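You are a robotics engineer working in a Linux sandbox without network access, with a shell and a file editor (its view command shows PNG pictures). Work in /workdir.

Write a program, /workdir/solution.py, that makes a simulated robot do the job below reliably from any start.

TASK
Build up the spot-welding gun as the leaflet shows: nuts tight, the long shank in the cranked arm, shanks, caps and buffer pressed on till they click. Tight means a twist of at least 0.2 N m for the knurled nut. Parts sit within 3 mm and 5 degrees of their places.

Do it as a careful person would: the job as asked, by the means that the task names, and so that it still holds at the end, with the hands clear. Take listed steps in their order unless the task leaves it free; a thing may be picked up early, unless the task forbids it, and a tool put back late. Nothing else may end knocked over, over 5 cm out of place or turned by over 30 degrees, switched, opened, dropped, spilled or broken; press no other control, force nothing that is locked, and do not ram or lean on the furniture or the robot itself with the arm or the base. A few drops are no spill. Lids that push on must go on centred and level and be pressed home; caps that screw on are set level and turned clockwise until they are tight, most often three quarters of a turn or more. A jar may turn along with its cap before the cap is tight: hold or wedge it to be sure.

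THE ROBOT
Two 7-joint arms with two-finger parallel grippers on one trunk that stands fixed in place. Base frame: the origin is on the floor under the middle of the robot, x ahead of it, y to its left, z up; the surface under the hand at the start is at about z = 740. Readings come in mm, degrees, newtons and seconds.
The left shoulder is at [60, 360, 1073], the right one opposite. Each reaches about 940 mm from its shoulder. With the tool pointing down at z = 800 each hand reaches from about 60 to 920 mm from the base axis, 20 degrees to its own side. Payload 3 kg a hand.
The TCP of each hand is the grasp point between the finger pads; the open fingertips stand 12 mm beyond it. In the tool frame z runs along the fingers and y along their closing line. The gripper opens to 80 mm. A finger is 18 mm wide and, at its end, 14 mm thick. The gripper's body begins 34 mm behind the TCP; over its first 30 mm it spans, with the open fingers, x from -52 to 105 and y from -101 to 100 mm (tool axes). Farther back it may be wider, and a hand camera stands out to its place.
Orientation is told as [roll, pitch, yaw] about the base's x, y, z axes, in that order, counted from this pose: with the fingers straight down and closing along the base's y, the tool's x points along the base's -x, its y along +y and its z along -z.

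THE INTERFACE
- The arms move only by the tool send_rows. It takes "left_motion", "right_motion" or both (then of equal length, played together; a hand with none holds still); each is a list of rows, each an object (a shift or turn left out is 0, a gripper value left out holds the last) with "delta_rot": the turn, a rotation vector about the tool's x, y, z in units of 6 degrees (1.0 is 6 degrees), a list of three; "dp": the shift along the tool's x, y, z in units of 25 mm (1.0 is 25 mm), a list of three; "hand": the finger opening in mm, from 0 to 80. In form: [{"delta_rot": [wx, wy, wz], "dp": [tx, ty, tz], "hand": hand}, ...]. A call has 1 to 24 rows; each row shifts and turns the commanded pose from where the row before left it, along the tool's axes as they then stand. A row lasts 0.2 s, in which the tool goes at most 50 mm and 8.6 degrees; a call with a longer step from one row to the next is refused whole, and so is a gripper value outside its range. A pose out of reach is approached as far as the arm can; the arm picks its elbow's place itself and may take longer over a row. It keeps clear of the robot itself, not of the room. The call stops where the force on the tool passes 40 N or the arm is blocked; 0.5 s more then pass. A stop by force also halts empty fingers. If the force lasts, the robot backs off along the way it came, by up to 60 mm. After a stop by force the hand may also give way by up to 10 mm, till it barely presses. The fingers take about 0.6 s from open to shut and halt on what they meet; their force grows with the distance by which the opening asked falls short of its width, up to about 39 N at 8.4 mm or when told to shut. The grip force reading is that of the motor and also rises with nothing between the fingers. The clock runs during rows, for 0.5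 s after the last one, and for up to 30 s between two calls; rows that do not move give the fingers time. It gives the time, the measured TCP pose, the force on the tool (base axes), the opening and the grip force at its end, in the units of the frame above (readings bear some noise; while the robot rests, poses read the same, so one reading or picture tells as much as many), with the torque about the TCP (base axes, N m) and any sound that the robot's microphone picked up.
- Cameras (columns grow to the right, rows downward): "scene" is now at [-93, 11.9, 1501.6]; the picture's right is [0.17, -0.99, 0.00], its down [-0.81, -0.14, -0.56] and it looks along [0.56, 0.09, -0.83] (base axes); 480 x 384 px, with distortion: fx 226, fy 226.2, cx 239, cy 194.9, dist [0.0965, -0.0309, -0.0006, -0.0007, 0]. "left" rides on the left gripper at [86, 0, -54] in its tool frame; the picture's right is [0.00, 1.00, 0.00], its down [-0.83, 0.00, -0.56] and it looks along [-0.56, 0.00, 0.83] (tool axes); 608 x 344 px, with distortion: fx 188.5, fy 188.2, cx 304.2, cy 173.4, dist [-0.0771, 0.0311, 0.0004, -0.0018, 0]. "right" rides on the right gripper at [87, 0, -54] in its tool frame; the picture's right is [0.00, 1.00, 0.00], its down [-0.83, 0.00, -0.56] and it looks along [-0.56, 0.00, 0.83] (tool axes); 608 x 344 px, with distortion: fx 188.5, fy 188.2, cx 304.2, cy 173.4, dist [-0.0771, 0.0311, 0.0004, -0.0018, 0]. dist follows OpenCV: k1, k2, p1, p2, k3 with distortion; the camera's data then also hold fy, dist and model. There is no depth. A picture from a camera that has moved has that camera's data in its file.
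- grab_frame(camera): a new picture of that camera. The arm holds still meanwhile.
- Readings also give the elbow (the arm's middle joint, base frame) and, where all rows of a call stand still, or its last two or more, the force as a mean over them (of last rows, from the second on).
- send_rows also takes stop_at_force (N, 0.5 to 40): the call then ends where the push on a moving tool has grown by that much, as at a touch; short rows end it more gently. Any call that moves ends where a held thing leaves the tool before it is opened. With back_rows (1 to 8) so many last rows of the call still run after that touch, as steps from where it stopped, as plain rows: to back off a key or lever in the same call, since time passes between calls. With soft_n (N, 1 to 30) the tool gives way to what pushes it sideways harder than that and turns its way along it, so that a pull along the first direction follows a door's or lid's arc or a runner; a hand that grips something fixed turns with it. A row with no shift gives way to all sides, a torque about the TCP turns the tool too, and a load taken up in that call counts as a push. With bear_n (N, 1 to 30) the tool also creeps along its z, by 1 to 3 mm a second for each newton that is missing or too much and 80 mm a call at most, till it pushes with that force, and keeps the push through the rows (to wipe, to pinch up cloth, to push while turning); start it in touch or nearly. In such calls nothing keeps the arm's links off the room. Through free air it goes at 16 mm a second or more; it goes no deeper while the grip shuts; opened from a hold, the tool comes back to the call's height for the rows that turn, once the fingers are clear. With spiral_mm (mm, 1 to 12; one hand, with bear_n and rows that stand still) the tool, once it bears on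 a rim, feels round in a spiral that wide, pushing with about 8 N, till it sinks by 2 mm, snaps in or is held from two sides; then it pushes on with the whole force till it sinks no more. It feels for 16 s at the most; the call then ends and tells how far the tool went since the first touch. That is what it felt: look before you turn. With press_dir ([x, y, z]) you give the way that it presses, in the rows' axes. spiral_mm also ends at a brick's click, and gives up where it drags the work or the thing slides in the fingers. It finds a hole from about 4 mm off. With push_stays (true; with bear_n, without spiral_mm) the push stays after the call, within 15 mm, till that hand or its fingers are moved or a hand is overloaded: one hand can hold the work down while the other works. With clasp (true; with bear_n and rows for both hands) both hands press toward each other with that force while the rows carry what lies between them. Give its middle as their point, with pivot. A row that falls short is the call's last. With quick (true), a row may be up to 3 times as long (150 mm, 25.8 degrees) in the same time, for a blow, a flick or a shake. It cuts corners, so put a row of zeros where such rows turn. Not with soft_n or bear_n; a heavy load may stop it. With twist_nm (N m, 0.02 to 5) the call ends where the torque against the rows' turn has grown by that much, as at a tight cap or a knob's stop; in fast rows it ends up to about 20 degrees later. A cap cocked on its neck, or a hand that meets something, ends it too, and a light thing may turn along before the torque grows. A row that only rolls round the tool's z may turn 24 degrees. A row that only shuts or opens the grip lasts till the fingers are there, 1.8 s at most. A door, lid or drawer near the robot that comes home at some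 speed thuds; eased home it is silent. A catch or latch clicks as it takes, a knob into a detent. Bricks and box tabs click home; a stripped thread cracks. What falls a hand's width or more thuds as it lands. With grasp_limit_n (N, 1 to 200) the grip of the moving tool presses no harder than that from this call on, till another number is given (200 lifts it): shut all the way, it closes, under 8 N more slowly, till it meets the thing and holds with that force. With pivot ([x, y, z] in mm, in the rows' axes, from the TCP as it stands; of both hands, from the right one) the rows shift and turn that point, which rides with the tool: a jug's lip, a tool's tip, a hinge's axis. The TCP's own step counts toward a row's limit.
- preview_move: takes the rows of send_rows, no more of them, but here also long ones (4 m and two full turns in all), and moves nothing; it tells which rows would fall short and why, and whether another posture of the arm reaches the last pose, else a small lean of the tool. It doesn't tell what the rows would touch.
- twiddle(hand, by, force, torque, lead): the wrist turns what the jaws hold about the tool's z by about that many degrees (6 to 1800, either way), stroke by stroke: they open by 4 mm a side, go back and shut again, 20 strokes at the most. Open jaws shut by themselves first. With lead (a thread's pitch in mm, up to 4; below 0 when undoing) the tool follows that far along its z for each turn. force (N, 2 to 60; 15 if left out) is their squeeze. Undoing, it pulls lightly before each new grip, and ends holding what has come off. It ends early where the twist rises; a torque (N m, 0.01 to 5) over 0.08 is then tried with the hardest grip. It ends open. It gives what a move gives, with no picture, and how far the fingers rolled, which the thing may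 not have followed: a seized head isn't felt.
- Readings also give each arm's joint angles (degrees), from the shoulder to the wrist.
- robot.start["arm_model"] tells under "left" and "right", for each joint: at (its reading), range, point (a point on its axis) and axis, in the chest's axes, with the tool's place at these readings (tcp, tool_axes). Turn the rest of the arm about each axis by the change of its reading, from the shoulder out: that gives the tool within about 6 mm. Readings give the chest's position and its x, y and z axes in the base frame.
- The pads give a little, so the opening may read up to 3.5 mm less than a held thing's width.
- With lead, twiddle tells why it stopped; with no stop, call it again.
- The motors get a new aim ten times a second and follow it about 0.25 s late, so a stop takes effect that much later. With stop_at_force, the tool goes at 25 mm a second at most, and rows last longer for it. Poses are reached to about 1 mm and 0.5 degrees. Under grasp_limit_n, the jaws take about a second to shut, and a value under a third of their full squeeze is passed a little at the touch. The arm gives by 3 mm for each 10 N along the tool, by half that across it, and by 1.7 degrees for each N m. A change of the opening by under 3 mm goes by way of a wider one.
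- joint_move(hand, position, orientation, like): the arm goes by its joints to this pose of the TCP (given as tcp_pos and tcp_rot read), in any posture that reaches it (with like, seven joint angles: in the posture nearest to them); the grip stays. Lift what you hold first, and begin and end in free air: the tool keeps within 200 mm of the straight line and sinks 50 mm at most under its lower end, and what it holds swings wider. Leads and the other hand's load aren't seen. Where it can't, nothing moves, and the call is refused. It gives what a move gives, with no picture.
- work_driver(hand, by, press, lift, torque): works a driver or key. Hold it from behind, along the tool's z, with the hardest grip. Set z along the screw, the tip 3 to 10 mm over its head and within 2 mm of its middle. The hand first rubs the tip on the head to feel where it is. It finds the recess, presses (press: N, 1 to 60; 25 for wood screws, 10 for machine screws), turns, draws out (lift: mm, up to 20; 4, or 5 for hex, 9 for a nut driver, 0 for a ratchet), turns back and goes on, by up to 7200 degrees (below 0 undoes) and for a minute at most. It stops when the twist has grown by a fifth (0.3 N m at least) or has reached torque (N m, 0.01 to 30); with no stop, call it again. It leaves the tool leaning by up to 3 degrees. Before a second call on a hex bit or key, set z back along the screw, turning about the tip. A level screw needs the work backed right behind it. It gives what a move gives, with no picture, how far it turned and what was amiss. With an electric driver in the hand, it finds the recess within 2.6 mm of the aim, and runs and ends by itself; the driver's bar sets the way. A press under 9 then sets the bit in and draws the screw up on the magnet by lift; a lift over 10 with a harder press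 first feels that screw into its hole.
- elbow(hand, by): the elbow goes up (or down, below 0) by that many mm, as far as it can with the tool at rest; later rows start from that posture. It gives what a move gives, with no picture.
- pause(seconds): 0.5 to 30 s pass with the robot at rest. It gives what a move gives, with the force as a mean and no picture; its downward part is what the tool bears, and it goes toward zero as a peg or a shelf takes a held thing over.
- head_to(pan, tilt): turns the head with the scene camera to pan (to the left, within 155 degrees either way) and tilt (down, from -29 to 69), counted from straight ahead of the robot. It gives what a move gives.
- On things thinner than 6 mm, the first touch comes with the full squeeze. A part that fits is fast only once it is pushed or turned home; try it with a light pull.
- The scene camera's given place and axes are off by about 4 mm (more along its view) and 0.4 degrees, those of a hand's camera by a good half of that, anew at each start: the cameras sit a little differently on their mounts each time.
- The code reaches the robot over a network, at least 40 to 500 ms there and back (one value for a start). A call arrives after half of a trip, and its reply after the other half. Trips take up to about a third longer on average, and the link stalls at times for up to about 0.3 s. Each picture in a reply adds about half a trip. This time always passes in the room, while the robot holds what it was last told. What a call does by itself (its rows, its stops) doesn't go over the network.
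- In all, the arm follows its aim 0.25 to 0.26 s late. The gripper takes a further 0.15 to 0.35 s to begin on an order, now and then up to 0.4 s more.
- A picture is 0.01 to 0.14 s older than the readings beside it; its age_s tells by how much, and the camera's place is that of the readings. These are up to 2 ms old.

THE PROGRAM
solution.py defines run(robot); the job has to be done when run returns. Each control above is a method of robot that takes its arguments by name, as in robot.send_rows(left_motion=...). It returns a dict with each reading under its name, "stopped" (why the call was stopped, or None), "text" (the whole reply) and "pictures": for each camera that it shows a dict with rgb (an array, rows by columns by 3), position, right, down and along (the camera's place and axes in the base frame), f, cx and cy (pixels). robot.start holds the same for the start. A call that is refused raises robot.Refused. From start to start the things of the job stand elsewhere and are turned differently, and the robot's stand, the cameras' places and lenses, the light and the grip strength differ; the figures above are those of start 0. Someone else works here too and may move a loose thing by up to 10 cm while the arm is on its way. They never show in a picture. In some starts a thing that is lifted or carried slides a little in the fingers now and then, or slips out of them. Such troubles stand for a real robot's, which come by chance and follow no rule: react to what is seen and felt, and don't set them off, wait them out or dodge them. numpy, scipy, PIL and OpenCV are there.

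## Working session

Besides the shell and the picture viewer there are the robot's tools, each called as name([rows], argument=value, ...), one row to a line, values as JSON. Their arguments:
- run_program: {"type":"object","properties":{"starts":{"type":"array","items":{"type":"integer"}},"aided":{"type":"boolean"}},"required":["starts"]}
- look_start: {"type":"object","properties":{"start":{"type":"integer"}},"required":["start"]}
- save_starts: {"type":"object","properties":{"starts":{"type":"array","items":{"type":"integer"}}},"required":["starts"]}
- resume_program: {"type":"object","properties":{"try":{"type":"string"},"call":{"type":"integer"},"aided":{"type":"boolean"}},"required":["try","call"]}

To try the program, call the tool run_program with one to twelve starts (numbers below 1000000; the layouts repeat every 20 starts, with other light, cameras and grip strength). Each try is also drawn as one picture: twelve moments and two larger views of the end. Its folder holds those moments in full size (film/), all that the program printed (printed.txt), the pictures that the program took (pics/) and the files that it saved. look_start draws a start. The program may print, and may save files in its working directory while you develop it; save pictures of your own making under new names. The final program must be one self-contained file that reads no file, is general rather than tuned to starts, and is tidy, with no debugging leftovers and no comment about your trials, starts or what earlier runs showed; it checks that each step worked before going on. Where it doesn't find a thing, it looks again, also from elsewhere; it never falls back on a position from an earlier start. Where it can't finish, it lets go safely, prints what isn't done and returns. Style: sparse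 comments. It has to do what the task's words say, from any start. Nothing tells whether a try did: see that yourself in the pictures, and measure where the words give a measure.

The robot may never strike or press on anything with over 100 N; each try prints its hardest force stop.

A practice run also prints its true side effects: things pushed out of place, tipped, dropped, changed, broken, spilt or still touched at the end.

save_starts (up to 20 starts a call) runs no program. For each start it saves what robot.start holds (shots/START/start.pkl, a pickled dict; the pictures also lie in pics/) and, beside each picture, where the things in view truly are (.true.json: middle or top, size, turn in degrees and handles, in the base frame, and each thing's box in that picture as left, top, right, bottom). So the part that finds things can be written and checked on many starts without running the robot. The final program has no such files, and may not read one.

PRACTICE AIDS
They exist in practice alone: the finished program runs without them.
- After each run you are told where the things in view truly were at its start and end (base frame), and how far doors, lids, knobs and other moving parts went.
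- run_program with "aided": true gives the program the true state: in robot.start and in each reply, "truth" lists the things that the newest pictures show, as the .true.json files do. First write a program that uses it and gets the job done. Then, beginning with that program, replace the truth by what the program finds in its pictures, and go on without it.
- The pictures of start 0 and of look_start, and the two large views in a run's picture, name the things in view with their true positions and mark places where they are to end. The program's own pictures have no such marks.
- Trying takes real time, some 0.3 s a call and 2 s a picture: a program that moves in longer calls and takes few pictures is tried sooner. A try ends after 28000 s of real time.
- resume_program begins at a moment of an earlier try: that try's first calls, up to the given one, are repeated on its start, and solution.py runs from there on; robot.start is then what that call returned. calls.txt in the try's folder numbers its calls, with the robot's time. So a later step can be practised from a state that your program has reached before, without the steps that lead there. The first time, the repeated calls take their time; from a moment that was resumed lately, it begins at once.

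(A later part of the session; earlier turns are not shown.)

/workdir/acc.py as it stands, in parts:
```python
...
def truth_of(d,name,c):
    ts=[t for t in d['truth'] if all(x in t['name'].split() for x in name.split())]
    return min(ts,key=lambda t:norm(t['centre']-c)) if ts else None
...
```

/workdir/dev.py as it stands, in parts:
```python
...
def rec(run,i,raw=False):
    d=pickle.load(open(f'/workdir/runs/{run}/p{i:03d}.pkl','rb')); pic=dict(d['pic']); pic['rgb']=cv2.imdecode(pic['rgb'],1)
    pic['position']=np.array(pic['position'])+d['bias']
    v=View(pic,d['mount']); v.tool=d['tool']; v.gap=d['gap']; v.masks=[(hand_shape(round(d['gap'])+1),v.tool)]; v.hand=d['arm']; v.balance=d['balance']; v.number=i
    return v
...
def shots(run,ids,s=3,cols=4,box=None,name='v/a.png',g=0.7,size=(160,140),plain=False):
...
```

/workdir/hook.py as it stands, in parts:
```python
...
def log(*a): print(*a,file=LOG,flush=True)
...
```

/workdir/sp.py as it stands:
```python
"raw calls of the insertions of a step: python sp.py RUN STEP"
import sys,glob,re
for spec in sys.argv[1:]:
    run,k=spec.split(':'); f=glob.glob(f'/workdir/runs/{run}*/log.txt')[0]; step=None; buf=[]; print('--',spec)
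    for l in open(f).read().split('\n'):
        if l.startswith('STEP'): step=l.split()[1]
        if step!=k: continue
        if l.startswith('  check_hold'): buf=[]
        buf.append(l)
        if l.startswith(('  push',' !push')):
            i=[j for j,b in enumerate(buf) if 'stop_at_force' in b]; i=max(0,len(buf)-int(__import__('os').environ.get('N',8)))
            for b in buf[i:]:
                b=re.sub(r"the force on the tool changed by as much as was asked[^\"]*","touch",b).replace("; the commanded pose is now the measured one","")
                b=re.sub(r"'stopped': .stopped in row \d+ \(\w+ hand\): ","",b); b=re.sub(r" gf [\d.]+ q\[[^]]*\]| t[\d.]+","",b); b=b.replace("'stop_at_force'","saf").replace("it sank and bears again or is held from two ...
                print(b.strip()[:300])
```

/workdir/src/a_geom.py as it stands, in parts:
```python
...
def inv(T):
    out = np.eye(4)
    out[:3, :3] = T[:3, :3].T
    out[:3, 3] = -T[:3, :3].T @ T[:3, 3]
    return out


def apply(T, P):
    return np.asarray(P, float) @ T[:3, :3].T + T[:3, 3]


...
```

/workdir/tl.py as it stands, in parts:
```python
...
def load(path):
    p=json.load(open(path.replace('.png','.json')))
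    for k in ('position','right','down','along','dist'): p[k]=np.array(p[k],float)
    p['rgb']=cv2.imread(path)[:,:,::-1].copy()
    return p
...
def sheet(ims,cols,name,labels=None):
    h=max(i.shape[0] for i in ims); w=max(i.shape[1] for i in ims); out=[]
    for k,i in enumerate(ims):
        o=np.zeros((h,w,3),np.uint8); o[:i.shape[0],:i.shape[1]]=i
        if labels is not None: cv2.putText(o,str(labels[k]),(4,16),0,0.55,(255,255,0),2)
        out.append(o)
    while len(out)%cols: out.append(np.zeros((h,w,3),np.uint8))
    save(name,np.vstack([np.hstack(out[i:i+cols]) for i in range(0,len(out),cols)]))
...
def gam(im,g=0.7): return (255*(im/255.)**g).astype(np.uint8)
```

```bash
cd /workdir && for s in 14 15 16 17; do python lg.py 012_start$s | cut -c1-190 | awk '!s[substr($0,1,22)]++ || /^STEP/' | head -24; done
```

```text
== 012_start14
SURVEY gun [496.2 189.2 740.5] missing [] cpu 49
STEP 2 nut t260.6 pic28
 !hold True [-1.4 0.4 -0.2] [-0.0 0.0 -0.0]  <T[0.3 -1.0 -1.3] t0>
STEP 6 cranked arm t553.2 pic45
 !search cranked arm [308.9 666.7 761.0]
 !review 3 last p49 forgot [] found ['cranked arm [334.7 728.3 761.5] t0 <T[-0.7 1.7 -1.5] t0 y-0>'] missing []
 !take failed
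STEP 14 nut t1130.6 pic83
 !hold True [-1.2 0.2 -0.2] [-0.0 0.0 0.0]  <T[-1.2 2.8 0.0] t0>
 !seen [89, 90, 91] h1.0 q0.76  <T[-0.2 0.8 -0.0] t0>
STEP 15 nut t1295.7 pic91
 !travel failed left [331.2 207.5 801.2] [330.4 206.6 1034.1] None
END calls 843 pics 91 sim 1381.2 real 1939 cpu 114 MB 360
== 012_start15
SURVEY gun [546.4 40.2 739.8] missing [] cpu 49
STEP 0 straight arm t85.1 pic20
 !hold True [-1.0 -0.1 3.3] [-0.0 -0.8 0.1]  <T[-0.2 1.0 3.0] t3 y0>
 !push failed calls 33 at [-1.2 -0.4 23.6] drop 0 pecks 9 spirals 3  pitch 17
 !search straight arm [444.9 114.1 775.0]
 !review 3 last p26 forgot [] found [] missing ['straight arm']
 !review 8 last p31 forgot [] found ['straight arm [446.1 119.3 789.0] t0 <T[-0.1 0.7 -2.0] t2 y-0>'] missing []
STEP 3 buffer t558.0 pic44
 !push failed calls 5 at [-1.5 1.7 -14.6] drop 0 pecks 1 spirals 1 snap pitch 1
 !hold False [0.0 0.0 0.0] [0.0 0.0 0.0]  <T[-2.5 -1.3 14.8] t1>
 !bring failed gap 17.6
 !set_down
 !search buffer [350.6 74.5 747.5]
 !review 3 last p51 forgot [] found ['buffer [348.7 73.5 749.8] t0 <T[-0.7 -0.5 -0.8] t0>'] missing []
STEP 5 sleeve t728.6 pic59
 !travel failed right [331.2 -348.7 809.7] [330.3 -348.1 1031.1] None
 !take failed
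END calls 423 pics 59 sim 795.4 real 1180 cpu 90 MB 317
== 012_start16
SURVEY gun [595.4 88.8 741.0] missing [] cpu 50
STEP 0 straight arm t81.3 pic20
 !travel failed right [495.1 159.4 859.9] [492.2 159.2 861.5] stopped in row 5 (right hand): the held thing left the tool; the commanded pose is now the measured one
 !bring failed gap 0.2
 !search straight arm [492.2 159.2 775.0]
 !review 3 last p25 forgot [] found ['straight arm [379.8 204.6 750.4] t0 <T[1.2 2.4 -0.4] t0 y0>'] missing []
STEP 4 washer t504.9 pic42
 !bring failed gap 0.0
 !search washer [593.6 88.0 775.0]
 !review 3 last p47 forgot [] found ['washer [621.3 45.6 763.9] t0 <T[0.7 1.4 -1.9] t180>'] missing []
 choose inf None None 1s
END calls 300 pics 47 sim 540.8 real 854 cpu 70 MB 364
== 012_start17
SURVEY gun [545.6 140.1 739.3] missing [] cpu 49
STEP 6 cranked arm t617.0 pic45
 !hold False [0.0 0.0 0.0] [0.0 0.0 0.0]  <T[-7.9 -9.9 -38.7] t44 y11>
 !bring failed gap 33.4
 !set_down
 !search cranked arm [400.7 452.2 761.9]
 !review 3 last p51 forgot ['side plate [531.3 365.5 745.1] t0 <T[22.7 23.5 -0.1] t0 y-46>'] found ['cranked arm [400.7 448.2 760.2] t0 <T[0.3 -0.2 -0.2] t0 y0>', 'side plate [535.7 391.8 76
STEP 10 side plate t882.9 pic67
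 !search side plate [535.7 391.8 760.9]
 !review 3 last p71 forgot [] found ['side plate [553.9 389.4 744.3] t0 <T[0.1 -0.4 0.7] t0 y-0>'] missing []
 !take failed
STEP 18 cap t1800.4 pic109
 !seen [113, 114, 115] h-0.9 q0.07 
 !search cap [481.3 314.8 775.0]
 !review 3 last p118 forgot [] found [] missing ['cap']
 !review 8 last p123 forgot [] found ['cap [480.6 325.5 747.8] t89'] missing []
STEP 19 cap t1930.7 pic127
 choose 20.5 drag [-46.0 38.5] 1s
 !search cap [434.6 364.1 747.8]
 !review 3 last p131 forgot [] found [] missing ['cap']
 !review 8 last p136 forgot [] found ['cap [473.8 312.4 747.8] t89'] missing []
 choose inf None None 1s
END calls 1036 pics 136 sim 1981.4 real 2770 cpu 131 MB 330
```

```bash
cd /workdir && python lg.py 012_start14 15 v | head -9 | cut -c1-200; python lg.py 012_start15 5 v | head -8 | cut -c1-200;  python lg.py 012_start17 16,17,18,19 | cut -c1-170 | head -36;  N=6 python sp.py 012_start17:16 012_start17:18 012_start17:19 012_start15:3| cut -c1-230
```

```text
STEP 15 nut t1295.7 pic91
 choose 1.9 fit L24/0 y-210 nut [333.4 206.2 748.1] t0 <T[-0.4 0.8 -1.1] t0> 1s
    [781] l 10  t1300.3 [443.1 115.4 1137.9] r[0.1 0.0 -88.1] F[0.1 -0.3 0.7] M[-0.01 0.01 0.01] gap 80.0 gf 0.0 q[-20 -28 45 128 20 73 -72] 
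    [782] l elbow {'by': 300} t1301.6 [443.3 115.1 1138.2] r[0.2 0.1 -88.2] F[0.1 -0.1 -0.8] M[-0.01 0.03 0.0] gap 80.0 gf 0.1 q[4 -21 25 128 9 71 -63] 
    [783] l 24  t1306.9 [330.9 208.8 1033.1] r[0.0 25.1 150.5] F[0.9 0.6 0.5] M[-0.03 0.04 0.0] gap 38.8 gf 0.0 q[75 -84 -52 174 -68 69 -136] 
    [784] l 6  t1307.7 [330.5 208.5 1033.0] r[-0.1 25.1 150.5] F[-0.1 -0.1 0.1] M[0.01 0.0 -0.02] gap 38.8 gf 0.1 q[75 -83 -52 174 -68 69 -136] 
    [785] l 2  t1308.7 [329.9 208.6 1042.4] r[0.0 25.1 150.5] F[-0.6 0.5 0.6] M[0.0 0.01 0.0] gap 38.8 gf 0.0 q[76 -84 -50 173 -66 70 -136] 
    [786] l elbow {'by': 300} t1309.7 [330.2 208.2 1042.0] r[-0.1 25.1 150.4] F[0.2 -0.6 -0.6] M[-0.01 0.02 0.0] gap 38.8 gf 0.0 q[69 -77 -46 174 -61 62 -140] 
    [787] l 1  t1310.5 [330.7 208.3 1032.9] r[0.0 25.1 150.5] F[0.3 -0.4 0.5] M[0.02 0.01 -0.01] gap 38.8 gf 0.1 q[74 -83 -51 174 -68 68 -136] 
STEP 5 sleeve t728.6 pic59
 choose 1.0 fit R17/0 y-180 sleeve [332.5 -348.7 754.9] t0 <T[-0.5 -0.3 0.1] t0> 1s
    [381] r 12  t733.7 [543.9 40.1 1141.3] r[0.0 0.0 45.0] F[-0.4 0.3 -0.4] M[0.0 -0.03 -0.01] gap 40.9 gf 0.0 q[62 13 -25 92 6 76 -9] 
    [382] r 24  t739.4 [329.2 -348.3 1033.8] r[0.0 18.0 179.9] F[1.0 0.2 0.6] M[-0.01 0.01 -0.01] gap 33.5 gf 0.0 q[57 -99 -50 174 -65 91 -130] 
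    [383] r 8  t740.3 [330.0 -348.0 1031.0] r[0.0 18.0 179.9] F[0.4 -0.1 -0.1] M[-0.02 -0.02 -0.03] gap 33.5 gf 0.0 q[57 -98 -50 174 -65 91 -130] 
    [384] r 1  t741.3 [330.1 -348.0 1031.1] r[0.0 18.0 179.8] F[0.8 -0.5 0.4] M[0.0 0.01 0.02] gap 33.5 gf 0.1 q[57 -98 -50 174 -65 91 -130] 
    [385] r elbow {'by': 300} t742.3 [330.1 -348.0 1031.1] r[0.0 18.0 179.8] F[0.1 0.2 0.0] M[0.0 0.05 0.03] gap 33.5 gf 0.1 q[57 -98 -50 174 -65 91 -130] 
 !travel failed right [331.2 -348.7 809.7] [330.3 -348.1 1031.1] None
STEP 16 short shank t1719.2 pic101
 choose 4.1 fit L0/10 y1 short shank [458.8 -109.1 755.7] t89 0s
  approach p102 q0.78 off [0.1 0.5 0.0] -0.1 
  take p103 q0.73 off [0.0 -0.7 0.0] -0.5 
  take gap 14.8/16.0
  register p104 [-0.0 -0.4 -0.1] host [-6.3 -99.8 35.0] -0.0
  check_hold p104 q0.71 off [-0.1 0.1 0.0] 0.6 
  push calls 5 at [-2.1 -4.9 0.9] drop 0 pecks 1 spirals 1 snap pitch 1
  seen [105] h0.4 q0.39 
STEP 17 long shank t1759.1 pic105
 choose 1.2 fit L0/0 y1 long shank [467.0 -155.9 755.5] t89 0s
  approach p106 q0.76 off [0.9 -0.3 -0.0] 0.4 
  take p107 q0.77 off [1.8 -0.6 0.1] -0.0 
  take gap 15.1/16.0
  register p108 [0.3 -0.2 -0.4] host [-0.4 0.7 35.0] -1.9
  check_hold p108 q0.70 off [-0.0 -0.0 0.1] -0.4 
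  push calls 7 at [-1.5 0.3 -0.1] drop 0 pecks 1 spirals 0 snap pitch 0
  seen [109] h0.6 q0.76 
STEP 18 cap t1800.4 pic109
 choose 1.4 fit L0/0 y1 cap [466.0 -206.1 755.6] t89 0s
  approach p110 q0.56 off [0.8 -0.1 -0.0] 1.5 
  take p111 q0.66 off [1.7 -0.7 0.1] -1.1 
  take gap 15.1/16.0
  register p112 [-0.1 -0.0 0.1] host [-7.2 -100.1 35.0] 0.5
  check_hold p112 q0.59 off [0.3 -0.1 0.1] 0.4 
  push calls 6 at [-1.2 -2.1 1.1] drop 0 pecks 1 spirals 1 snap pitch 4
  seen [113] h-0.0 q0.06 
 !seen [113, 114, 115] h-0.9 q0.07 
 !search cap [481.3 314.8 775.0]
 !review 3 last p118 forgot [] found [] missing ['cap']
 !review 8 last p123 forgot [] found ['cap [480.6 325.5 747.8] t89'] missing []
 choose 2.3 fit L9/0 y-178 cap [465.0 -253.2 755.6] t89 0s
  approach p124 q0.68 off [0.4 0.0 0.0] -1.1 
  take p125 q0.53 off [-0.4 0.5 0.0] 1.1 
  take gap 14.9/16.0
  register p126 [-0.1 -0.0 0.0] host [-7.4 -100.1 35.0] 0.7
-- 012_start17:16
[912] l 4 {saf: 5} [490.0 313.5 794.0] r[0.0 -0.1 -0.2] F[-0.1 0.9 -1.2] M[0.01 0.01 -0.01] gap 14.8
[913] l 4 {saf: 5} [486.6 312.5 794.9] r[0.0 -0.1 -0.2] F[-0.9 -0.7 -0.1] M[0.01 -0.02 -0.02] gap 14.8
[914] l 4 {saf: 5} [484.6 313.5 794.7] r[0.0 0.0 -0.3] F[0.9 2.9 0.0] M[0.02 -0.04 -0.05] gap 14.8 {touch"}
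[915] l 4 {saf: 5} [484.2 313.7 794.8] r[0.0 -0.1 -0.3] F[0.0 1.7 0.5] M[0.01 0.03 -0.05] gap 14.8 {touch"}
[916] l 3 {'bear_n': 25 'spiral_mm': 3} [465.1 315.3 795.8] r[-0.1 -1.4 0.5] F[0.5 1.2 1.2] M[0.01 0.06 0.04] gap 14.9 {sank' 'the left tool went since the first touch': '[-18.4 1.6 1.0]' 'heard': 'snap'}
push calls 5 at [-2.1 -4.9 0.9] drop 0 pecks 1 spirals 1 snap pitch 1
-- 012_start17:18
[960] l 4 {saf: 5} [489.5 315.8 792.4] r[-0.1 0.1 1.0] F[0.0 -0.7 -0.4] M[0.01 0.01 -0.01] gap 15.1
[961] l 4 {saf: 5} [485.2 314.9 793.1] r[-0.1 0.1 0.9] F[-0.4 0.3 -0.1] M[0.02 -0.03 -0.02] gap 15.1
[962] l 4 {saf: 5} [484.1 314.9 792.9] r[-0.1 0.1 1.0] F[-0.5 3.1 0.3] M[0.03 -0.02 -0.04] gap 15.1 {touch"}
[963] l 3 {'bear_n': 25 'spiral_mm': 3} [478.7 315.8 793.5] r[-1.1 -2.5 1.5] F[2.7 -0.2 0.9] M[0.01 -0.02 -0.02] gap 15.0 {sank' 'the left tool went since the first touch': '[-2.9 0.9 0.4]'}
[964] l 10 {saf: 32} [477.6 316.0 793.9] r[-1.2 -3.7 1.8] F[32.5 -0.8 -9.6] M[-0.03 -0.25 0.08] gap 15.0 {'heard': 'snap'}
push calls 6 at [-1.2 -2.1 1.1] drop 0 pecks 1 spirals 1 snap pitch 4
[1003] l 4 {saf: 5} [489.8 314.7 793.8] r[0.0 10.0 -4.0] F[-0.5 -0.2 -0.2] M[0.0 -0.02 -0.04] gap 14.9
[1004] l 4 {saf: 5} [485.8 315.3 793.3] r[0.0 10.0 -4.0] F[0.1 0.2 0.7] M[0.01 0.02 0.0] gap 14.9
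[1005] l 4 {saf: 5} [483.8 314.1 793.0] r[0.0 10.0 -4.0] F[0.4 0.1 -0.9] M[0.01 0.01 -0.02] gap 14.9 {touch" 'heard': 'pop'}
[1006] l 4 {saf: 5} [482.4 315.2 793.2] r[0.0 10.0 -4.0] F[2.0 0.0 -0.5] M[0.02 -0.03 0.08] gap 14.9 {touch" 'heard': 'snap'}
[1007] l 3 {saf: 5} [482.1 313.7 793.2] r[-0.1 10.0 -3.8] F[1.8 -2.6 -0.2] M[-0.06 0.01 0.15] gap 14.9 {touch" 'heard': 'snap pop'}
push calls 6 at [0.6 0.3 0.4] drop 0 pecks 1 spirals 0 popsnapsnap, pop pitch 10
-- 012_start17:19
-- 012_start15:3
[304] r 4 {saf: 5} [611.7 83.0 807.4] r[0.1 0.0 45.0] F[-0.4 -0.5 0.1] M[0.02 0.02 -0.01] gap 17.2
[305] r 4 {saf: 5} [611.8 83.5 803.4] r[0.1 0.0 45.0] F[-0.1 0.5 0.2] M[0.0 0.01 0.03] gap 17.2
[306] r 4 {saf: 5} [611.9 83.7 801.3] r[0.0 -0.3 45.0] F[2.8 2.2 1.0] M[0.02 -0.06 0.0] gap 17.2
[307] r 3 {saf: 5} [612.6 83.8 800.6] r[0.0 -0.2 45.0] F[3.4 3.2 -0.5] M[0.05 -0.03 0.06] gap 17.2 {touch"}
[308] r 3 {'bear_n': 25 'spiral_mm': 3} [613.6 85.0 775.4] r[0.0 1.3 45.4] F[2.1 0.8 -2.3] M[-0.01 0.03 -0.01] gap 17.6 {sank' 'the right tool went since the first touch': '[1.1 1.2 -25.0]' 'heard': 'snap'}
!push failed calls 5 at [-1.5 1.7 -14.6] drop 0 pecks 1 spirals 1 snap pitch 1
[341] l 1  [611.0 84.9 812.1] r[-0.1 -0.2 -30.3] F[-0.3 0.6 0.6] M[-0.01 -0.01 0.0] gap 17.1
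[342] l 4 {saf: 5} [612.4 84.8 808.1] r[-0.1 -0.2 -29.7] F[0.0 -0.2 -0.3] M[-0.02 0.0 0.02] gap 17.1
[343] l 4 {saf: 5} [611.0 83.3 803.8] r[0.1 0.1 -30.2] F[-0.2 0.7 0.7] M[0.0 0.0 0.02] gap 17.1
[344] l 4 {saf: 5} [611.0 85.0 802.6] r[0.1 0.1 -30.1] F[0.3 -0.4 -0.3] M[0.0 -0.03 -0.02] gap 17.1 {touch"}
[345] l 3 {'bear_n': 25 'spiral_mm': 3} [614.3 83.5 786.7] r[0.0 -0.5 -30.1] F[-0.4 0.7 1.3] M[0.02 0.01 -0.02] gap 17.1 {sank' 'the left tool went since the first touch': '[2.9 -1.1 -15.7]' 'heard': 'snap'}
push calls 4 at [1.2 2.7 -3.6] drop 0 pecks 1 spirals 1 snap pitch 0Exception ignored on flushing sys.stdout:
BrokenPipeError: [Errno 32] Broken pipe
```

```bash
cd /workdir && python lg.py 012_start13 | cut -c1-210 | head -34; python lg.py 012_start18 | cut -c1-210 | head -28; python lg.py 012_start19 | cut -c1-170 | head -12
```

```text
== 012_start13
SURVEY gun [646.5 88.2 739.8] missing [] cpu 50
STEP 1 clamp plate t195.8 pic24
 choose 10.4 drag [-90.0 0.0] 5s
 !search clamp plate [526.8 270.4 745.2]
 !review 3 last p28 forgot [] found ['clamp plate [526.9 269.9 745.3] t0 <T[-0.9 2.1 -0.3] t0 y-0>'] missing []
 choose 10.5 drag [-90.0 0.0] 5s
 !search clamp plate [527.1 270.0 745.2]
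 !review 3 last p32 forgot [] found ['clamp plate [526.8 269.8 745.2] t0 <T[-0.8 2.2 -0.2] t0 y-0>'] missing []
 choose 11.1 drag [-90.0 0.0] 5s
 !search clamp plate [527.6 269.8 745.1]
 !review 3 last p36 forgot [] found ['clamp plate [526.8 270.0 745.0] t0 <T[-0.8 2.0 -0.0] t0 y-0>'] missing []
 choose 11.2 drag [-90.0 0.0] 5s
 !search clamp plate [526.8 270.0 745.0]
 !review 3 last p40 forgot [] found ['clamp plate [526.7 269.7 745.2] t0 <T[-0.7 2.3 -0.2] t0 y-0>'] missing []
 choose 11.2 drag [-90.0 0.0] 5s
 !search clamp plate [526.4 270.2 745.2]
 !review 3 last p44 forgot [] found ['clamp plate [526.7 270.0 745.0] t0 <T[-0.7 2.0 -0.0] t0 y-0>'] missing []
 choose 12.4 drag [-90.0 0.0] 5s
 !search clamp plate [436.5 270.3 745.0]
 !review 3 last p48 forgot [] found ['clamp plate [442.0 269.3 745.1] t0 <T[-1.0 1.7 -0.1] t0 y0>'] missing []
STEP 9 pin t936.0 pic81
 !hold True [-1.4 -0.1 0.5] [-0.1 -3.8 0.0]  <T[-2.7 0.6 -0.2] t1>
STEP 10 side plate t986.5 pic85
 choose 7.5 drag [-60.0 0.0] 7s
 !search side plate [421.8 77.6 745.3]
 !review 3 last p89 forgot [] found ['side plate [423.6 77.6 744.8] t0 <T[-0.6 1.4 0.2] t0 y-0>'] missing []
STEP 12 nut t1217.0 pic98
 !bring failed gap 25.0
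 !set_down
 !travel failed right [449.3 25.2 777.6] [558.5 40.7 858.0] stopped in row 4 (right hand): the held thing left the tool; the commanded pose is now the measured one
 !search nut [558.5 40.7 775.0]
 !review 3 last p104 forgot [] found [] missing ['nut']
 !review 8 last p109 forgot [] found [] missing ['nut']
== 012_start18
SURVEY gun [596.5 140.1 739.7] missing [] cpu 51
STEP 3 buffer t449.9 pic33
 choose 23.4 relay R0/0 y-1 buffer [668.6 -201.0 748.8] t89 10s
 !set_down
 !search buffer [401.9 -150.5 748.6]
 !review 3 last p38 forgot [] found ['buffer [402.5 -150.9 748.9] t89 <T[-0.5 -0.1 0.1] t87>'] missing []
 choose 12.4 relay R38/0 y29 buffer [402.5 -150.9 748.9] t89 <T[-0.5 -0.1 0.1] t87> 8s
 !set_down
 !search buffer [401.1 274.3 751.2]
 !review 3 last p43 forgot [] found ['buffer [398.9 271.5 749.6] t0 <T[0.1 0.5 -0.6] t0>'] missing []
STEP 6 cranked arm t743.0 pic55
 !hold False [0.0 0.0 0.0] [0.0 0.0 0.0]  <T[-3.5 -4.8 -32.6] t34 y5>
 !bring failed gap 33.4
 !set_down
 !search cranked arm [517.6 490.0 773.7]
 !review 3 last p61 forgot [] found ['cranked arm [519.1 490.3 760.5] t0 <T[-0.1 0.7 -0.5] t0 y-0>'] missing []
 !hold True [-0.5 0.1 5.7] [-0.4 6.0 -0.2]  <T[-0.1 0.9 -1.8] t7 y-0>
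STEP 7 large bush t848.3 pic66
 !hold True [-1.0 0.2 1.2] [-0.2 -3.0 -0.0]  <T[-1.7 -0.4 1.2] t3>
STEP 9 pin t953.1 pic74
 !seen [78, 79, 80] h1.8 q0.80  <T[-0.3 0.1 2.3] t0>
STEP 10 side plate t1021.0 pic80
 choose 7.1 drag [-52.0 30.0] 6s
 !search side plate [369.6 201.7 745.3]
 !review 3 last p84 forgot [] found ['side plate [372.4 198.4 744.6] t0 <T[-0.4 -0.4 0.4] t0 y0>'] missing []
STEP 12 nut t1280.3 pic93
 !travel failed left [595.2 76.5 865.6] [559.0 -36.9 849.4] stopped in row 10 (left hand): the held thing left the tool; the commanded pose is now the measured one
== 012_start19
SURVEY gun [646.8 89.7 740.2] missing [] cpu 49
STEP 1 clamp plate t192.5 pic24
 !search clamp plate [530.1 283.8 746.1]
 !review 3 last p28 forgot [] found ['clamp plate [530.1 283.7 745.4] t0 <T[-1.1 0.3 -0.4] t0 y-1>'] missing []
 !take failed
 !hold True [3.7 -0.1 3.6] [-0.2 16.6 0.1]  <T[-0.9 38.7 -18.9] t114 y1>
 !bring failed gap 23.9
 !set_down
 !search clamp plate [467.0 -174.4 769.4]
 !review 3 last p34 forgot [] found ['clamp plate [429.8 -179.6 745.4] t0 <T[-0.8 0.6 -0.4] t180 y-0>'] missing []
STEP 6 cranked arm t610.0 pic55
```

```bash
cd /workdir && python lg.py 012_start13 12 | cut -c1-200 | sed -n '2,30p' | grep -v "^ !search"; python lg.py 012_start13 12 v | grep -B3 "bring failed" | head -4 | cut -c1-200;  python lg.py 012_start13 1 v | sed -n '8,13p' | cut -c1-230; python lg.py 012_start18 13 | cut -c1-200 | head; python lg.py 012_start19 1 | cut -c1-200 | sed -n '2,14p'
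```

```text
 choose 0.2 fit R0/0 y15 nut [466.2 -233.1 747.5] t0 <T[-0.2 1.1 -0.5] t0> 3s
  approach p99 q0.75 off [0.7 -0.6 0.0] 0.0  <T[-1.0 1.6 -0.5] t0>
  take p100 q0.63 off [-0.1 -0.1 0.0] 0.0  <T[-1.0 1.1 0.5] t1>
  take gap 25.0/25.2
  register p101 [-0.2 -0.1 -0.3] 
  check_hold p101 q0.60 off [0.8 0.3 0.2] 0.0  <T[-1.9 0.5 1.3] t0>
 !bring failed gap 25.0
 !set_down
 !travel failed right [449.3 25.2 777.6] [558.5 40.7 858.0] stopped in row 4 (right hand): the held thing left the tool
 !review 3 last p104 forgot [] found [] missing ['nut']
 !review 8 last p109 forgot [] found [] missing ['nut']
 !review 26 last p127 forgot [] found [] missing ['nut']
 !review 44 last p145 forgot [] found [] missing ['nut']
 choose 0.2 fit R0/0 y0 nut [557.6 -392.2 747.6] t0 <T[-0.6 1.2 -0.6] t0> 1s
  approach p146 q0.71 off [-0.3 -0.3 0.0] 0.0  <T[-0.3 1.5 -0.7] t0>
  take p147 q0.71 off [0.2 -0.4 0.0] 0.0  <T[-1.0 1.7 0.3] t1>
  take gap 24.2/25.2
 !travel failed right [646.2 24.5 866.9] [656.1 21.7 864.7] None
 !bring failed gap 24.2
 !set_down
 !travel failed right [449.8 25.4 779.0] [652.0 23.3 864.0] stopped in row 2 (right hand): the force on the tool passed its limit at 49 N (the readings are from after the stop)
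 !review 3 last p150 forgot [] found ['nut [671.2 13.1 767.7] t0 <T[-2.2 2.9 1.3] t17>'] missing ['nut']
 choose 1.1 fit R-10/0 y45 nut [475.5 -72.2 747.5] t0 <T[0.5 1.2 -0.5] t0> 3s
  approach p151 q0.64 off [-0.0 -1.3 -0.0] 0.0  <T[0.5 2.5 -0.5] t0>
  take p152 q0.55 off [0.2 -0.2 0.0] 0.0  <T[0.8 2.0 0.5] t2>
  take gap 24.6/25.2
 !travel failed right [645.5 24.0 865.8] [632.0 25.5 869.4] stopped in row 2 (right hand): the force on the tool passed its limit at 48 N (the readings are from after the stop)
  check_hold p101 q0.60 off [0.8 0.3 0.2] 0.0  <T[-1.9 0.5 1.3] t0>
    [679] r 1  t1247.3 [647.1 27.5 864.3] r[-0.1 0.1 30.2] F[-2.5 -8.7 6.7] M[-0.14 0.0 0.0] gap 25.0 gf 31.7 q[29 41 6 89 -5 50 6] 
    [680] r 6 {'stop_at_force': 5} t1248.7 [647.6 27.4 864.4] r[-0.2 0.0 30.2] F[-0.7 -4.5 0.7] M[0.03 0.01 -0.01] gap 25.0 gf 31.5 q[29 41 6 89 -5 50 6] {row 3 (right hand): touch"}
 !bring failed gap 25.0
  approach p25 q0.52 off [-0.1 0.6 -0.0] 0.3  <T[-0.8 1.6 -0.2] t0 y-1>
    [106] l 3  t217.5 [524.1 272.0 803.5] r[0.5 23.0 -179.4] F[-1.2 -0.1 5.9] M[-0.02 -0.08 -0.03] gap 0.9 gf 0.1 q[44 28 -40 149 -44 -19 -123] {row 3 (left hand): the force on the tool passed its limit at 41 N (the readings are f
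    [107] l 9 {'stop_at_force': 4} t218.7 [524.1 272.2 803.8] r[0.4 22.8 -179.5] F[-1.0 0.0 2.0] M[-0.02 -0.02 0.02] gap 1.1 gf 0.1 q[44 27 -40 149 -44 -19 -123] {row 2 (left hand): touch"}
    [108] l 3  t220.0 [522.9 272.4 849.5] r[0.4 22.8 -179.5] F[0.4 0.5 0.8] M[0.01 -0.03 -0.02] gap 1.1 gf 0.0 q[40 15 -37 151 -49 -9 -124] 
 !search clamp plate [526.8 270.4 745.2]
    [109] l 23  t225.4 [549.4 268.2 848.5] r[0.1 0.0 -10.7] F[0.9 1.1 0.7] M[0.01 0.02 -0.02] gap 79.8 gf 0.1 q[50 18 -36 137 22 30 -16] 
STEP 13 shunt t1505.1 pic108
 choose 1.5 fit L0/0 y15 shunt [644.2 648.5 747.1] t0 <T[-0.2 -0.5 -0.1] t0 y0> 0s
  approach p109 q0.00 off [1.6 -1.4 0.0] -2.3  <T[-18.7 55.9 -0.1] t0 y2>
 !search shunt [644.2 648.5 747.1]
 !review 3 last p112 forgot [] found ['shunt [627.7 703.2 747.2] t0 <T[-0.7 -0.2 -0.2] t0 y-1>'] missing []
 !take failed
 choose 1.5 fit L0/0 y15 shunt [627.7 703.2 747.2] t0 <T[-0.7 -0.2 -0.2] t0 y-1> 0s
  approach p113 q0.78 off [0.3 0.1 0.2] -0.2  <T[-1.0 -0.2 -0.4] t0 y-0>
  take p114 q0.45 off [-0.6 -1.0 0.0] 0.1  <T[-1.8 -1.8 -0.4] t0 y3>
  take gap 16.0/14.0
 choose 4.1 fit L31/0 y-181 clamp plate [530.1 283.6 746.0] t0 <T[-1.1 0.4 -1.0] t0 y-1> 0s
  approach p25 q0.74 off [0.0 0.2 0.1] -0.1  <T[-1.1 0.2 -1.1] t0 y-0>
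 !search clamp plate [530.1 283.8 746.1]
 !review 3 last p28 forgot [] found ['clamp plate [530.1 283.7 745.4] t0 <T[-1.1 0.3 -0.4] t0 y-1>'] missing []
 !take failed
 choose 4.7 fit L-18/0 y-1 clamp plate [530.1 283.7 745.4] t0 <T[-1.1 0.3 -0.4] t0 y-1> 0s
  approach p29 q0.81 off [0.3 -0.2 -0.1] -0.1  <T[-1.4 0.5 -0.3] t0 y-0>
  take p30 q0.88 off [0.6 0.4 0.2] 0.2  <T[-2.6 0.7 -0.5] t0 y-0>
  take gap 23.5/24.0
  register p31 [-0.3 -0.7 -0.0] 
  check_hold p31 q0.27 off [0.1 0.0 0.1] 0.3  <T[-1.1 41.1 -23.6] t114 y1>
 !hold True [3.7 -0.1 3.6] [-0.2 16.6 0.1]  <T[-0.9 38.7 -18.9] t114 y1>
 !bring failed gap 23.9
```

```bash
cd /workdir && cat > com.py <<'EOF'
"COM of the carried parts from the wrench at the carry look"
from acc import *
for name in ('straight arm','cranked arm','shunt','side plate','clamp plate'):
  print(name)
  for f in sorted(glob.glob(f'runs/{sys.argv[1]}*/log.txt')):
    run=f.split('/')[1]; txt=open(f).read()
    for m in re.finditer(r'F\[([^\]]*)\] M\[([^\]]*)\] gap (\S+) gf (\S+)[^\n]*\n    \[\d+\] pic (\d+) (\w+)\n  register',txt):
        d=pickle.load(open(f'runs/{run}/p{int(m[5]):03d}.pkl','rb')); ld=d['bench']['load'].get(d['arm'])
        if not ld or ld[0]!=name: continue
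        F,M=np.array(m[1].split(),float),np.array(m[2].split(),float); T=d['tool']@ld[1]; t=truth_of(d,name,T[:3,3])
        r=np.array([M[1],-M[0],0])/-F[2]*1000
        print('  ',run[9:],'W%.1f'%-F[2],'grip',apply(inv(T),apply(d['tool'],(0,0,7))).round(0),'M',((M*(1,1,0))@T[:3,:3])[:2],'tilt',t and t['tilt'],'gf',m[4],'pitch %.0f'%np.degrees(np.arcsin(d['tool'][2,0])))
EOF
python com.py 012 | head -32
```

```text
straight arm
   12 W3.2 grip [-50.  -1.   9.] M [-0.59  0.03] tilt 44 gf 41.3 pitch -10
   12 W4.8 grip [-80.  -1.   8.] M [-0.    0.11] tilt 0 gf 41.7 pitch 0
   13 W5.5 grip [-65.  -1.   7.] M [-0.01 -0.  ] tilt 1 gf 32.1 pitch -0
   14 W5.1 grip [-65.  -0.   8.] M [0.03 0.  ] tilt 0 gf 38.8 pitch -0
   15 W5.5 grip [-64.  -0.   9.] M [-0.03  0.03] tilt 3 gf 19.8 pitch 18
   15 W4.5 grip [-65.  -0.   6.] M [-0.02  0.01] tilt 1 gf 19.8 pitch -0
   16 W5.2 grip [-65.   0.   8.] M [0.01 0.04] tilt 0 gf 22.7 pitch -0
   17 W4.7 grip [-66.   1.   9.] M [-0.01  0.02] tilt 0 gf 29.5 pitch -0
   18 W4.4 grip [-65.  -0.   8.] M [-0.02  0.01] tilt 0 gf 32.5 pitch -0
   19 W5.6 grip [-65.  -0.   8.] M [0.01 0.01] tilt 0 gf 33.1 pitch 0
cranked arm
   12 W3.7 grip [-36.  20.   7.] M [-0.05 -0.08] tilt 1 gf 41.5 pitch 10
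   13 W4.4 grip [-36.  20.   8.] M [-0.01 -0.08] tilt 1 gf 31.8 pitch 10
   14 W4.4 grip [-42.  23.   7.] M [-0.04 -0.1 ] tilt 0 gf 38.6 pitch -0
   17 W4.8 grip [-35.  19.   8.] M [-0.13  0.05] tilt 44 gf 28.4 pitch 18
   17 W3.3 grip [-41.  23.   7.] M [ 0.03 -0.06] tilt 1 gf 29.0 pitch 0
   18 W4.2 grip [-35.  20.   6.] M [0.04 0.06] tilt 34 gf 33.0 pitch 10
   18 W4.5 grip [-35.  20.   7.] M [ 0.01 -0.07] tilt 7 gf 33.2 pitch 10
   18 W4.9 grip [-36.  20.   9.] M [-0.   -0.08] tilt 2 gf 34.0 pitch 4
   19 W4.1 grip [-35.  20.   9.] M [-0.17  0.07] tilt 43 gf 32.4 pitch 10
   19 W4.5 grip [-42.  23.   7.] M [ 0.05 -0.04] tilt 0 gf 32.5 pitch 0
shunt
   14 W1.0 grip [-87.  11.   5.] M [-0.07  0.02] tilt 0 gf 38.9 pitch -0
   17 W1.4 grip [-86.  11.   7.] M [-0.04  0.04] tilt 0 gf 29.1 pitch -0
   18 W2.7 grip [-86.  10.   7.] M [-0.03  0.  ] tilt 3 gf 32.3 pitch -0
side plate
   13 W0.6 grip [0. 0. 5.] M [-0.03 -0.01] tilt 0 gf 31.8 pitch -0
   14 W1.6 grip [-27.   0.  10.] M [-0.02  0.01] tilt 0 gf 39.0 pitch 32
   17 W1.4 grip [-24.  -1.   9.] M [-0.    0.02] tilt 1 gf 28.8 pitch 18
   18 W1.5 grip [-1.  0.  6.] M [0. 0.] tilt 0 gf 32.8 pitch 0
clamp plate
```

```bash
cd /workdir && python lg.py 012_start18 13 v | grep -A7 "take gap" | cut -c1-250 | head -9; python lg.py 012_start18 13 | sed -n '11,16p' | cut -c1-200; python lg.py 012_start13 6,9,10,11 | grep -v "approach\|take\|check_h"| cut -c1-160; python -c "
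import cv2,glob
from dev import *
ims=[gam(rec('012_start13',i).img.astype(np.uint8),.8) for i in (97,101)]+[gam(rec('012_start17',113).img.astype(np.uint8),.8)]
f=sorted(glob.glob('runs/012_start13/film/*'));print(f)
ims.append(cv2.resize(cv2.imread(f[-1])[...,::-1],(608,344)))
sheet(ims,2,'v/a.png',['97','101','17:113','end'])"
```

```text
  take gap 16.0/14.0
    [753] l 6  t1547.0 [634.9 651.6 874.5] r[0.0 -0.1 14.9] F[0.3 0.8 -1.0] M[-0.06 -0.02 0.01] gap 16.0 gf 33.4 q[-29 31 2 106 -1 43 -11] 
    [754] l 21  t1552.2 [548.0 182.9 852.2] r[0.0 -0.1 -133.7] F[0.8 -0.1 -2.7] M[0.0 0.03 0.01] gap 15.4 gf 32.3 q[-19 21 38 133 -24 32 -97] 
    [755] pic 115 left
  register p115 [-0.0 -0.6 0.1] host [-0.8 0.1 35.0] 0.2
  check_hold p115 q0.27 off [-0.1 -0.2 0.1] 0.1  <T[0.7 2.9 -3.7] t3 y6>
 !hold True [1.0 0.3 -1.8] [0.1 -12.7 -0.2]  <T[-0.3 2.2 -5.5] t3 y6>
 !bring failed gap 15.4
--
  register p115 [-0.0 -0.6 0.1] host [-0.8 0.1 35.0] 0.2
  check_hold p115 q0.27 off [-0.1 -0.2 0.1] 0.1  <T[0.7 2.9 -3.7] t3 y6>
 !hold True [1.0 0.3 -1.8] [0.1 -12.7 -0.2]  <T[-0.3 2.2 -5.5] t3 y6>
 !bring failed gap 15.4
 !set_down
 !search shunt [448.6 218.3 760.6]
STEP 6 cranked arm t778.8 pic69
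 choose 1.2 fit L9/0 y60 cranked arm [538.0 426.0 760.0] t0 <T[0.0 3.0 -0.0] t0 y-0> 0s
  register p72 [0.6 0.3 0.0] 
  push calls 17 at [-0.7 0.3 0.6] drop 0 pecks 1 spirals 0  pitch 10
  seen [73] h0.4 q0.62  <T[0.6 2.6 0.2] t1 y-0>
STEP 9 pin t936.0 pic81
 choose 2.5 fit R-18/0 y0 pin [724.3 -386.6 759.2] t0 <T[-0.3 1.6 -0.2] t0> 0s
  register p84 [0.1 -0.3 -0.0] host [-1.1 0.8 35.0] -0.2
 !hold True [-1.4 -0.1 0.5] [-0.1 -3.8 0.0]  <T[-2.7 0.6 -0.2] t1>
  push calls 13 at [-0.5 0.7 2.0] drop 1 pecks 1 spirals 0  pitch 15
  seen [85] h2.0 q0.82  <T[-1.3 0.8 2.2] t1>
STEP 10 side plate t986.5 pic85
 choose 7.5 drag [-60.0 0.0] 7s
 !search side plate [421.8 77.6 745.3]
 !review 3 last p89 forgot [] found ['side plate [423.6 77.6 744.8] t0 <T[-0.6 1.4 0.2] t0 y-0>'] missing []
 choose 0.4 fit L0/0 y-89 side plate [423.6 77.6 744.8] t0 <T[-0.6 1.4 0.2] t0 y-0> 0s
  register p92 [0.2 0.1 -0.0] 
  push calls 16 at [0.0 -0.3 0.3] drop 0 pecks 3 spirals 0  pitch 0
  seen [93] h0.2 q0.84  <T[-0.5 1.8 0.3] t0 y-0>
STEP 11 nut t1073.0 pic93
 choose 0.2 fit L0/0 y-59 nut [458.4 -182.9 747.8] t0 <T[-0.4 1.9 -0.8] t0> 3s
  register p96 [-0.1 -0.4 0.1] 
  push calls 6 at [0.4 0.8 8.4] drop 0 pecks 1 spirals 0  pitch 0
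  register p97 [-0.1 0.2 0.1] 
  tighten left 2159 280 280 189* 10*#-0.06 9
  seen [98] h1.4 q0.67  <T[-0.5 1.8 0.9] t0>
['runs/012_start13/film/00_0s.png', 'runs/012_start13/film/01_33s.png', 'runs/012_start13/film/02_126s.png', 'runs/012_start13/film/03_176s.png', 'runs/012_start13/film/04_260s.png', 'runs/012_start13/film/05_373s.png', 'runs/012_start13/film/06_577s.png', 'runs/012_start13/film/07_790s.png', 'runs/012_start13/film/08_972s.png', 'runs/012_start13/film/09_1140s.png', 'runs/012_start13/film/10_1402s.png', 'runs/012_start13/film/11_1568s.png']
```

View /workdir/v/a.png

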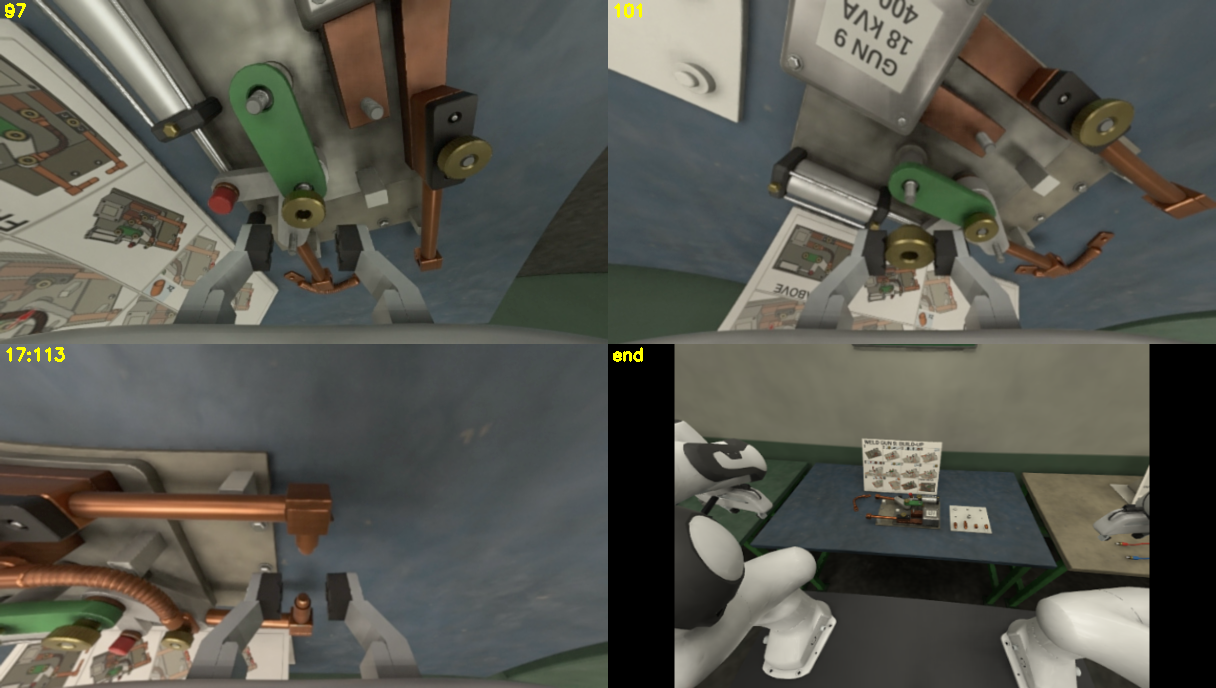

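```bash
cd /workdir && python lg.py 012_start13 12 v | head -24 | grep -v "stop_at\|  approach\|  take" | cut -c1-160; python lg.py 012_start18 13 v | sed -n '/!set_down/,$p' | head -8 | cut -c1-200; python -c "
from dev import *
shots('012_start18',[114,115],3,2,box=(204,60,404,260))"
```

```text
STEP 12 nut t1217.0 pic98
 choose 0.2 fit R0/0 y15 nut [466.2 -233.1 747.5] t0 <T[-0.2 1.1 -0.5] t0> 3s
    [662] l 20  t1224.8 [310.4 542.5 1039.7] r[0.0 0.1 -9.8] F[0.0 -0.1 0.3] M[0.01 0.0 -0.03] gap 34.3 gf 0.0 q[-11 -46 -25 161 -20 64 -29] 
    [663] r 14  t1228.4 [467.4 -226.9 800.2] r[0.4 -0.2 14.8] F[-0.1 -0.1 0.8] M[0.01 -0.01 -0.02] gap 38.8 gf 0.0 q[18 15 0 150 1 15 2] 
    [664] pic 99 right
    [666] r 1  t1231.8 [467.6 -227.3 772.1] r[0.4 -0.2 14.8] F[-0.5 -0.1 0.2] M[-0.02 0.01 0.02] gap 38.8 gf 0.1 q[18 20 0 149 1 10 2] 
    [667] r 1  t1232.7 [467.3 -231.6 773.5] r[-0.1 -0.1 15.4] F[0.8 -1.5 -0.8] M[0.05 0.02 0.02] gap 38.8 gf 0.1 q[18 20 0 149 0 11 2] 
    [668] r 1  t1233.5 [466.4 -231.5 773.5] r[-0.1 -0.2 14.8] F[-0.6 1.0 -0.2] M[-0.03 0.04 -0.01] gap 38.8 gf 0.1 q[18 20 -1 149 1 11 2] 
    [669] r 1  t1234.4 [466.1 -233.1 773.5] r[-0.1 -0.2 14.8] F[0.2 -1.3 1.0] M[-0.02 -0.01 -0.01] gap 38.8 gf 0.1 q[18 20 -1 149 1 11 2] 
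    [670] r 1  t1235.3 [466.1 -233.1 773.5] r[0.0 0.4 14.8] F[-0.8 -0.4 -0.2] M[-0.01 -0.02 0.01] gap 38.8 gf 0.1 q[18 20 0 149 1 11 2] 
    [671] r 1  t1236.2 [467.6 -231.9 773.6] r[0.0 0.4 15.3] F[-0.3 0.2 -0.2] M[0.01 0.02 0.02] gap 38.8 gf 0.1 q[18 20 0 149 1 12 2] 
    [672] r 1  t1237.1 [467.6 -232.8 773.6] r[-0.1 -0.2 15.3] F[-0.8 0.5 0.3] M[0.01 -0.02 -0.03] gap 38.8 gf 0.0 q[18 20 0 149 0 11 2] 
    [674] r 2  t1240.9 [466.8 -233.0 755.3] r[0.4 -0.2 15.3] F[-0.1 -0.3 -0.1] M[0.0 0.05 0.01] gap 25.0 gf 31.9 q[17 23 1 148 1 8 1] 
    [675] pic 100 right
    [676] r 4  t1242.9 [468.1 -234.2 838.4] r[0.4 -0.2 15.3] F[0.0 0.9 -1.6] M[0.0 0.0 -0.02] gap 25.0 gf 32.2 q[16 8 1 151 1 21 1] 
    [677] r 10  t1245.6 [647.1 27.5 864.4] r[-0.2 0.2 29.7] F[-1.5 -8.6 5.4] M[-0.13 0.03 0.0] gap 25.0 gf 31.8 q[29 41 6 89 -5 50 7] 
    [678] pic 101 right
  register p101 [-0.2 -0.1 -0.3] 
  check_hold p101 q0.60 off [0.8 0.3 0.2] 0.0  <T[-1.9 0.5 1.3] t0>
 !set_down
    [756] l 1  t1555.7 [548.1 184.1 874.3] r[0.0 -0.2 -133.6] F[0.8 0.3 -1.9] M[0.03 0.04 0.02] gap 15.4 gf 33.0 q[-22 18 40 133 -20 35 -99] 
    [757] l 11  t1558.8 [396.3 220.6 790.9] r[0.0 0.1 -90.2] F[-0.7 0.0 -1.6] M[0.02 0.0 0.04] gap 15.4 gf 33.1 q[-15 14 28 159 -37 11 -41] 
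    [758] l 14 {'stop_at_force': 3} t1562.5 [397.0 221.7 765.8] r[-0.1 0.2 -90.2] F[0.4 -0.3 -0.7] M[-0.02 0.01 0.0] gap 15.4 gf 33.1 q[-6 19 18 156 -47 8 -33] 
    [759] l 2  t1564.2 [397.1 221.8 765.9] r[-0.1 0.2 -90.2] F[1.3 0.1 0.3] M[0.04 -0.02 0.01] gap 26.5 gf 0.1 q[-7 19 18 156 -47 8 -33] 
    [760] l 3  t1565.8 [397.0 222.0 801.3] r[-0.1 0.1 -90.2] F[0.5 0.1 -0.4] M[0.01 0.02 0.0] gap 26.5 gf 0.0 q[-19 12 33 160 -31 12 -45] 
 !search shunt [448.6 218.3 760.6]
    [761] l 1  t1567.0 [396.9 222.5 809.8] r[-0.1 0.1 -90.2] F[0.5 0.2 -0.1] M[0.04 0.03 0.03] gap 26.5 gf 0.1 q[-22 9 38 161 -26 13 -49] 
```

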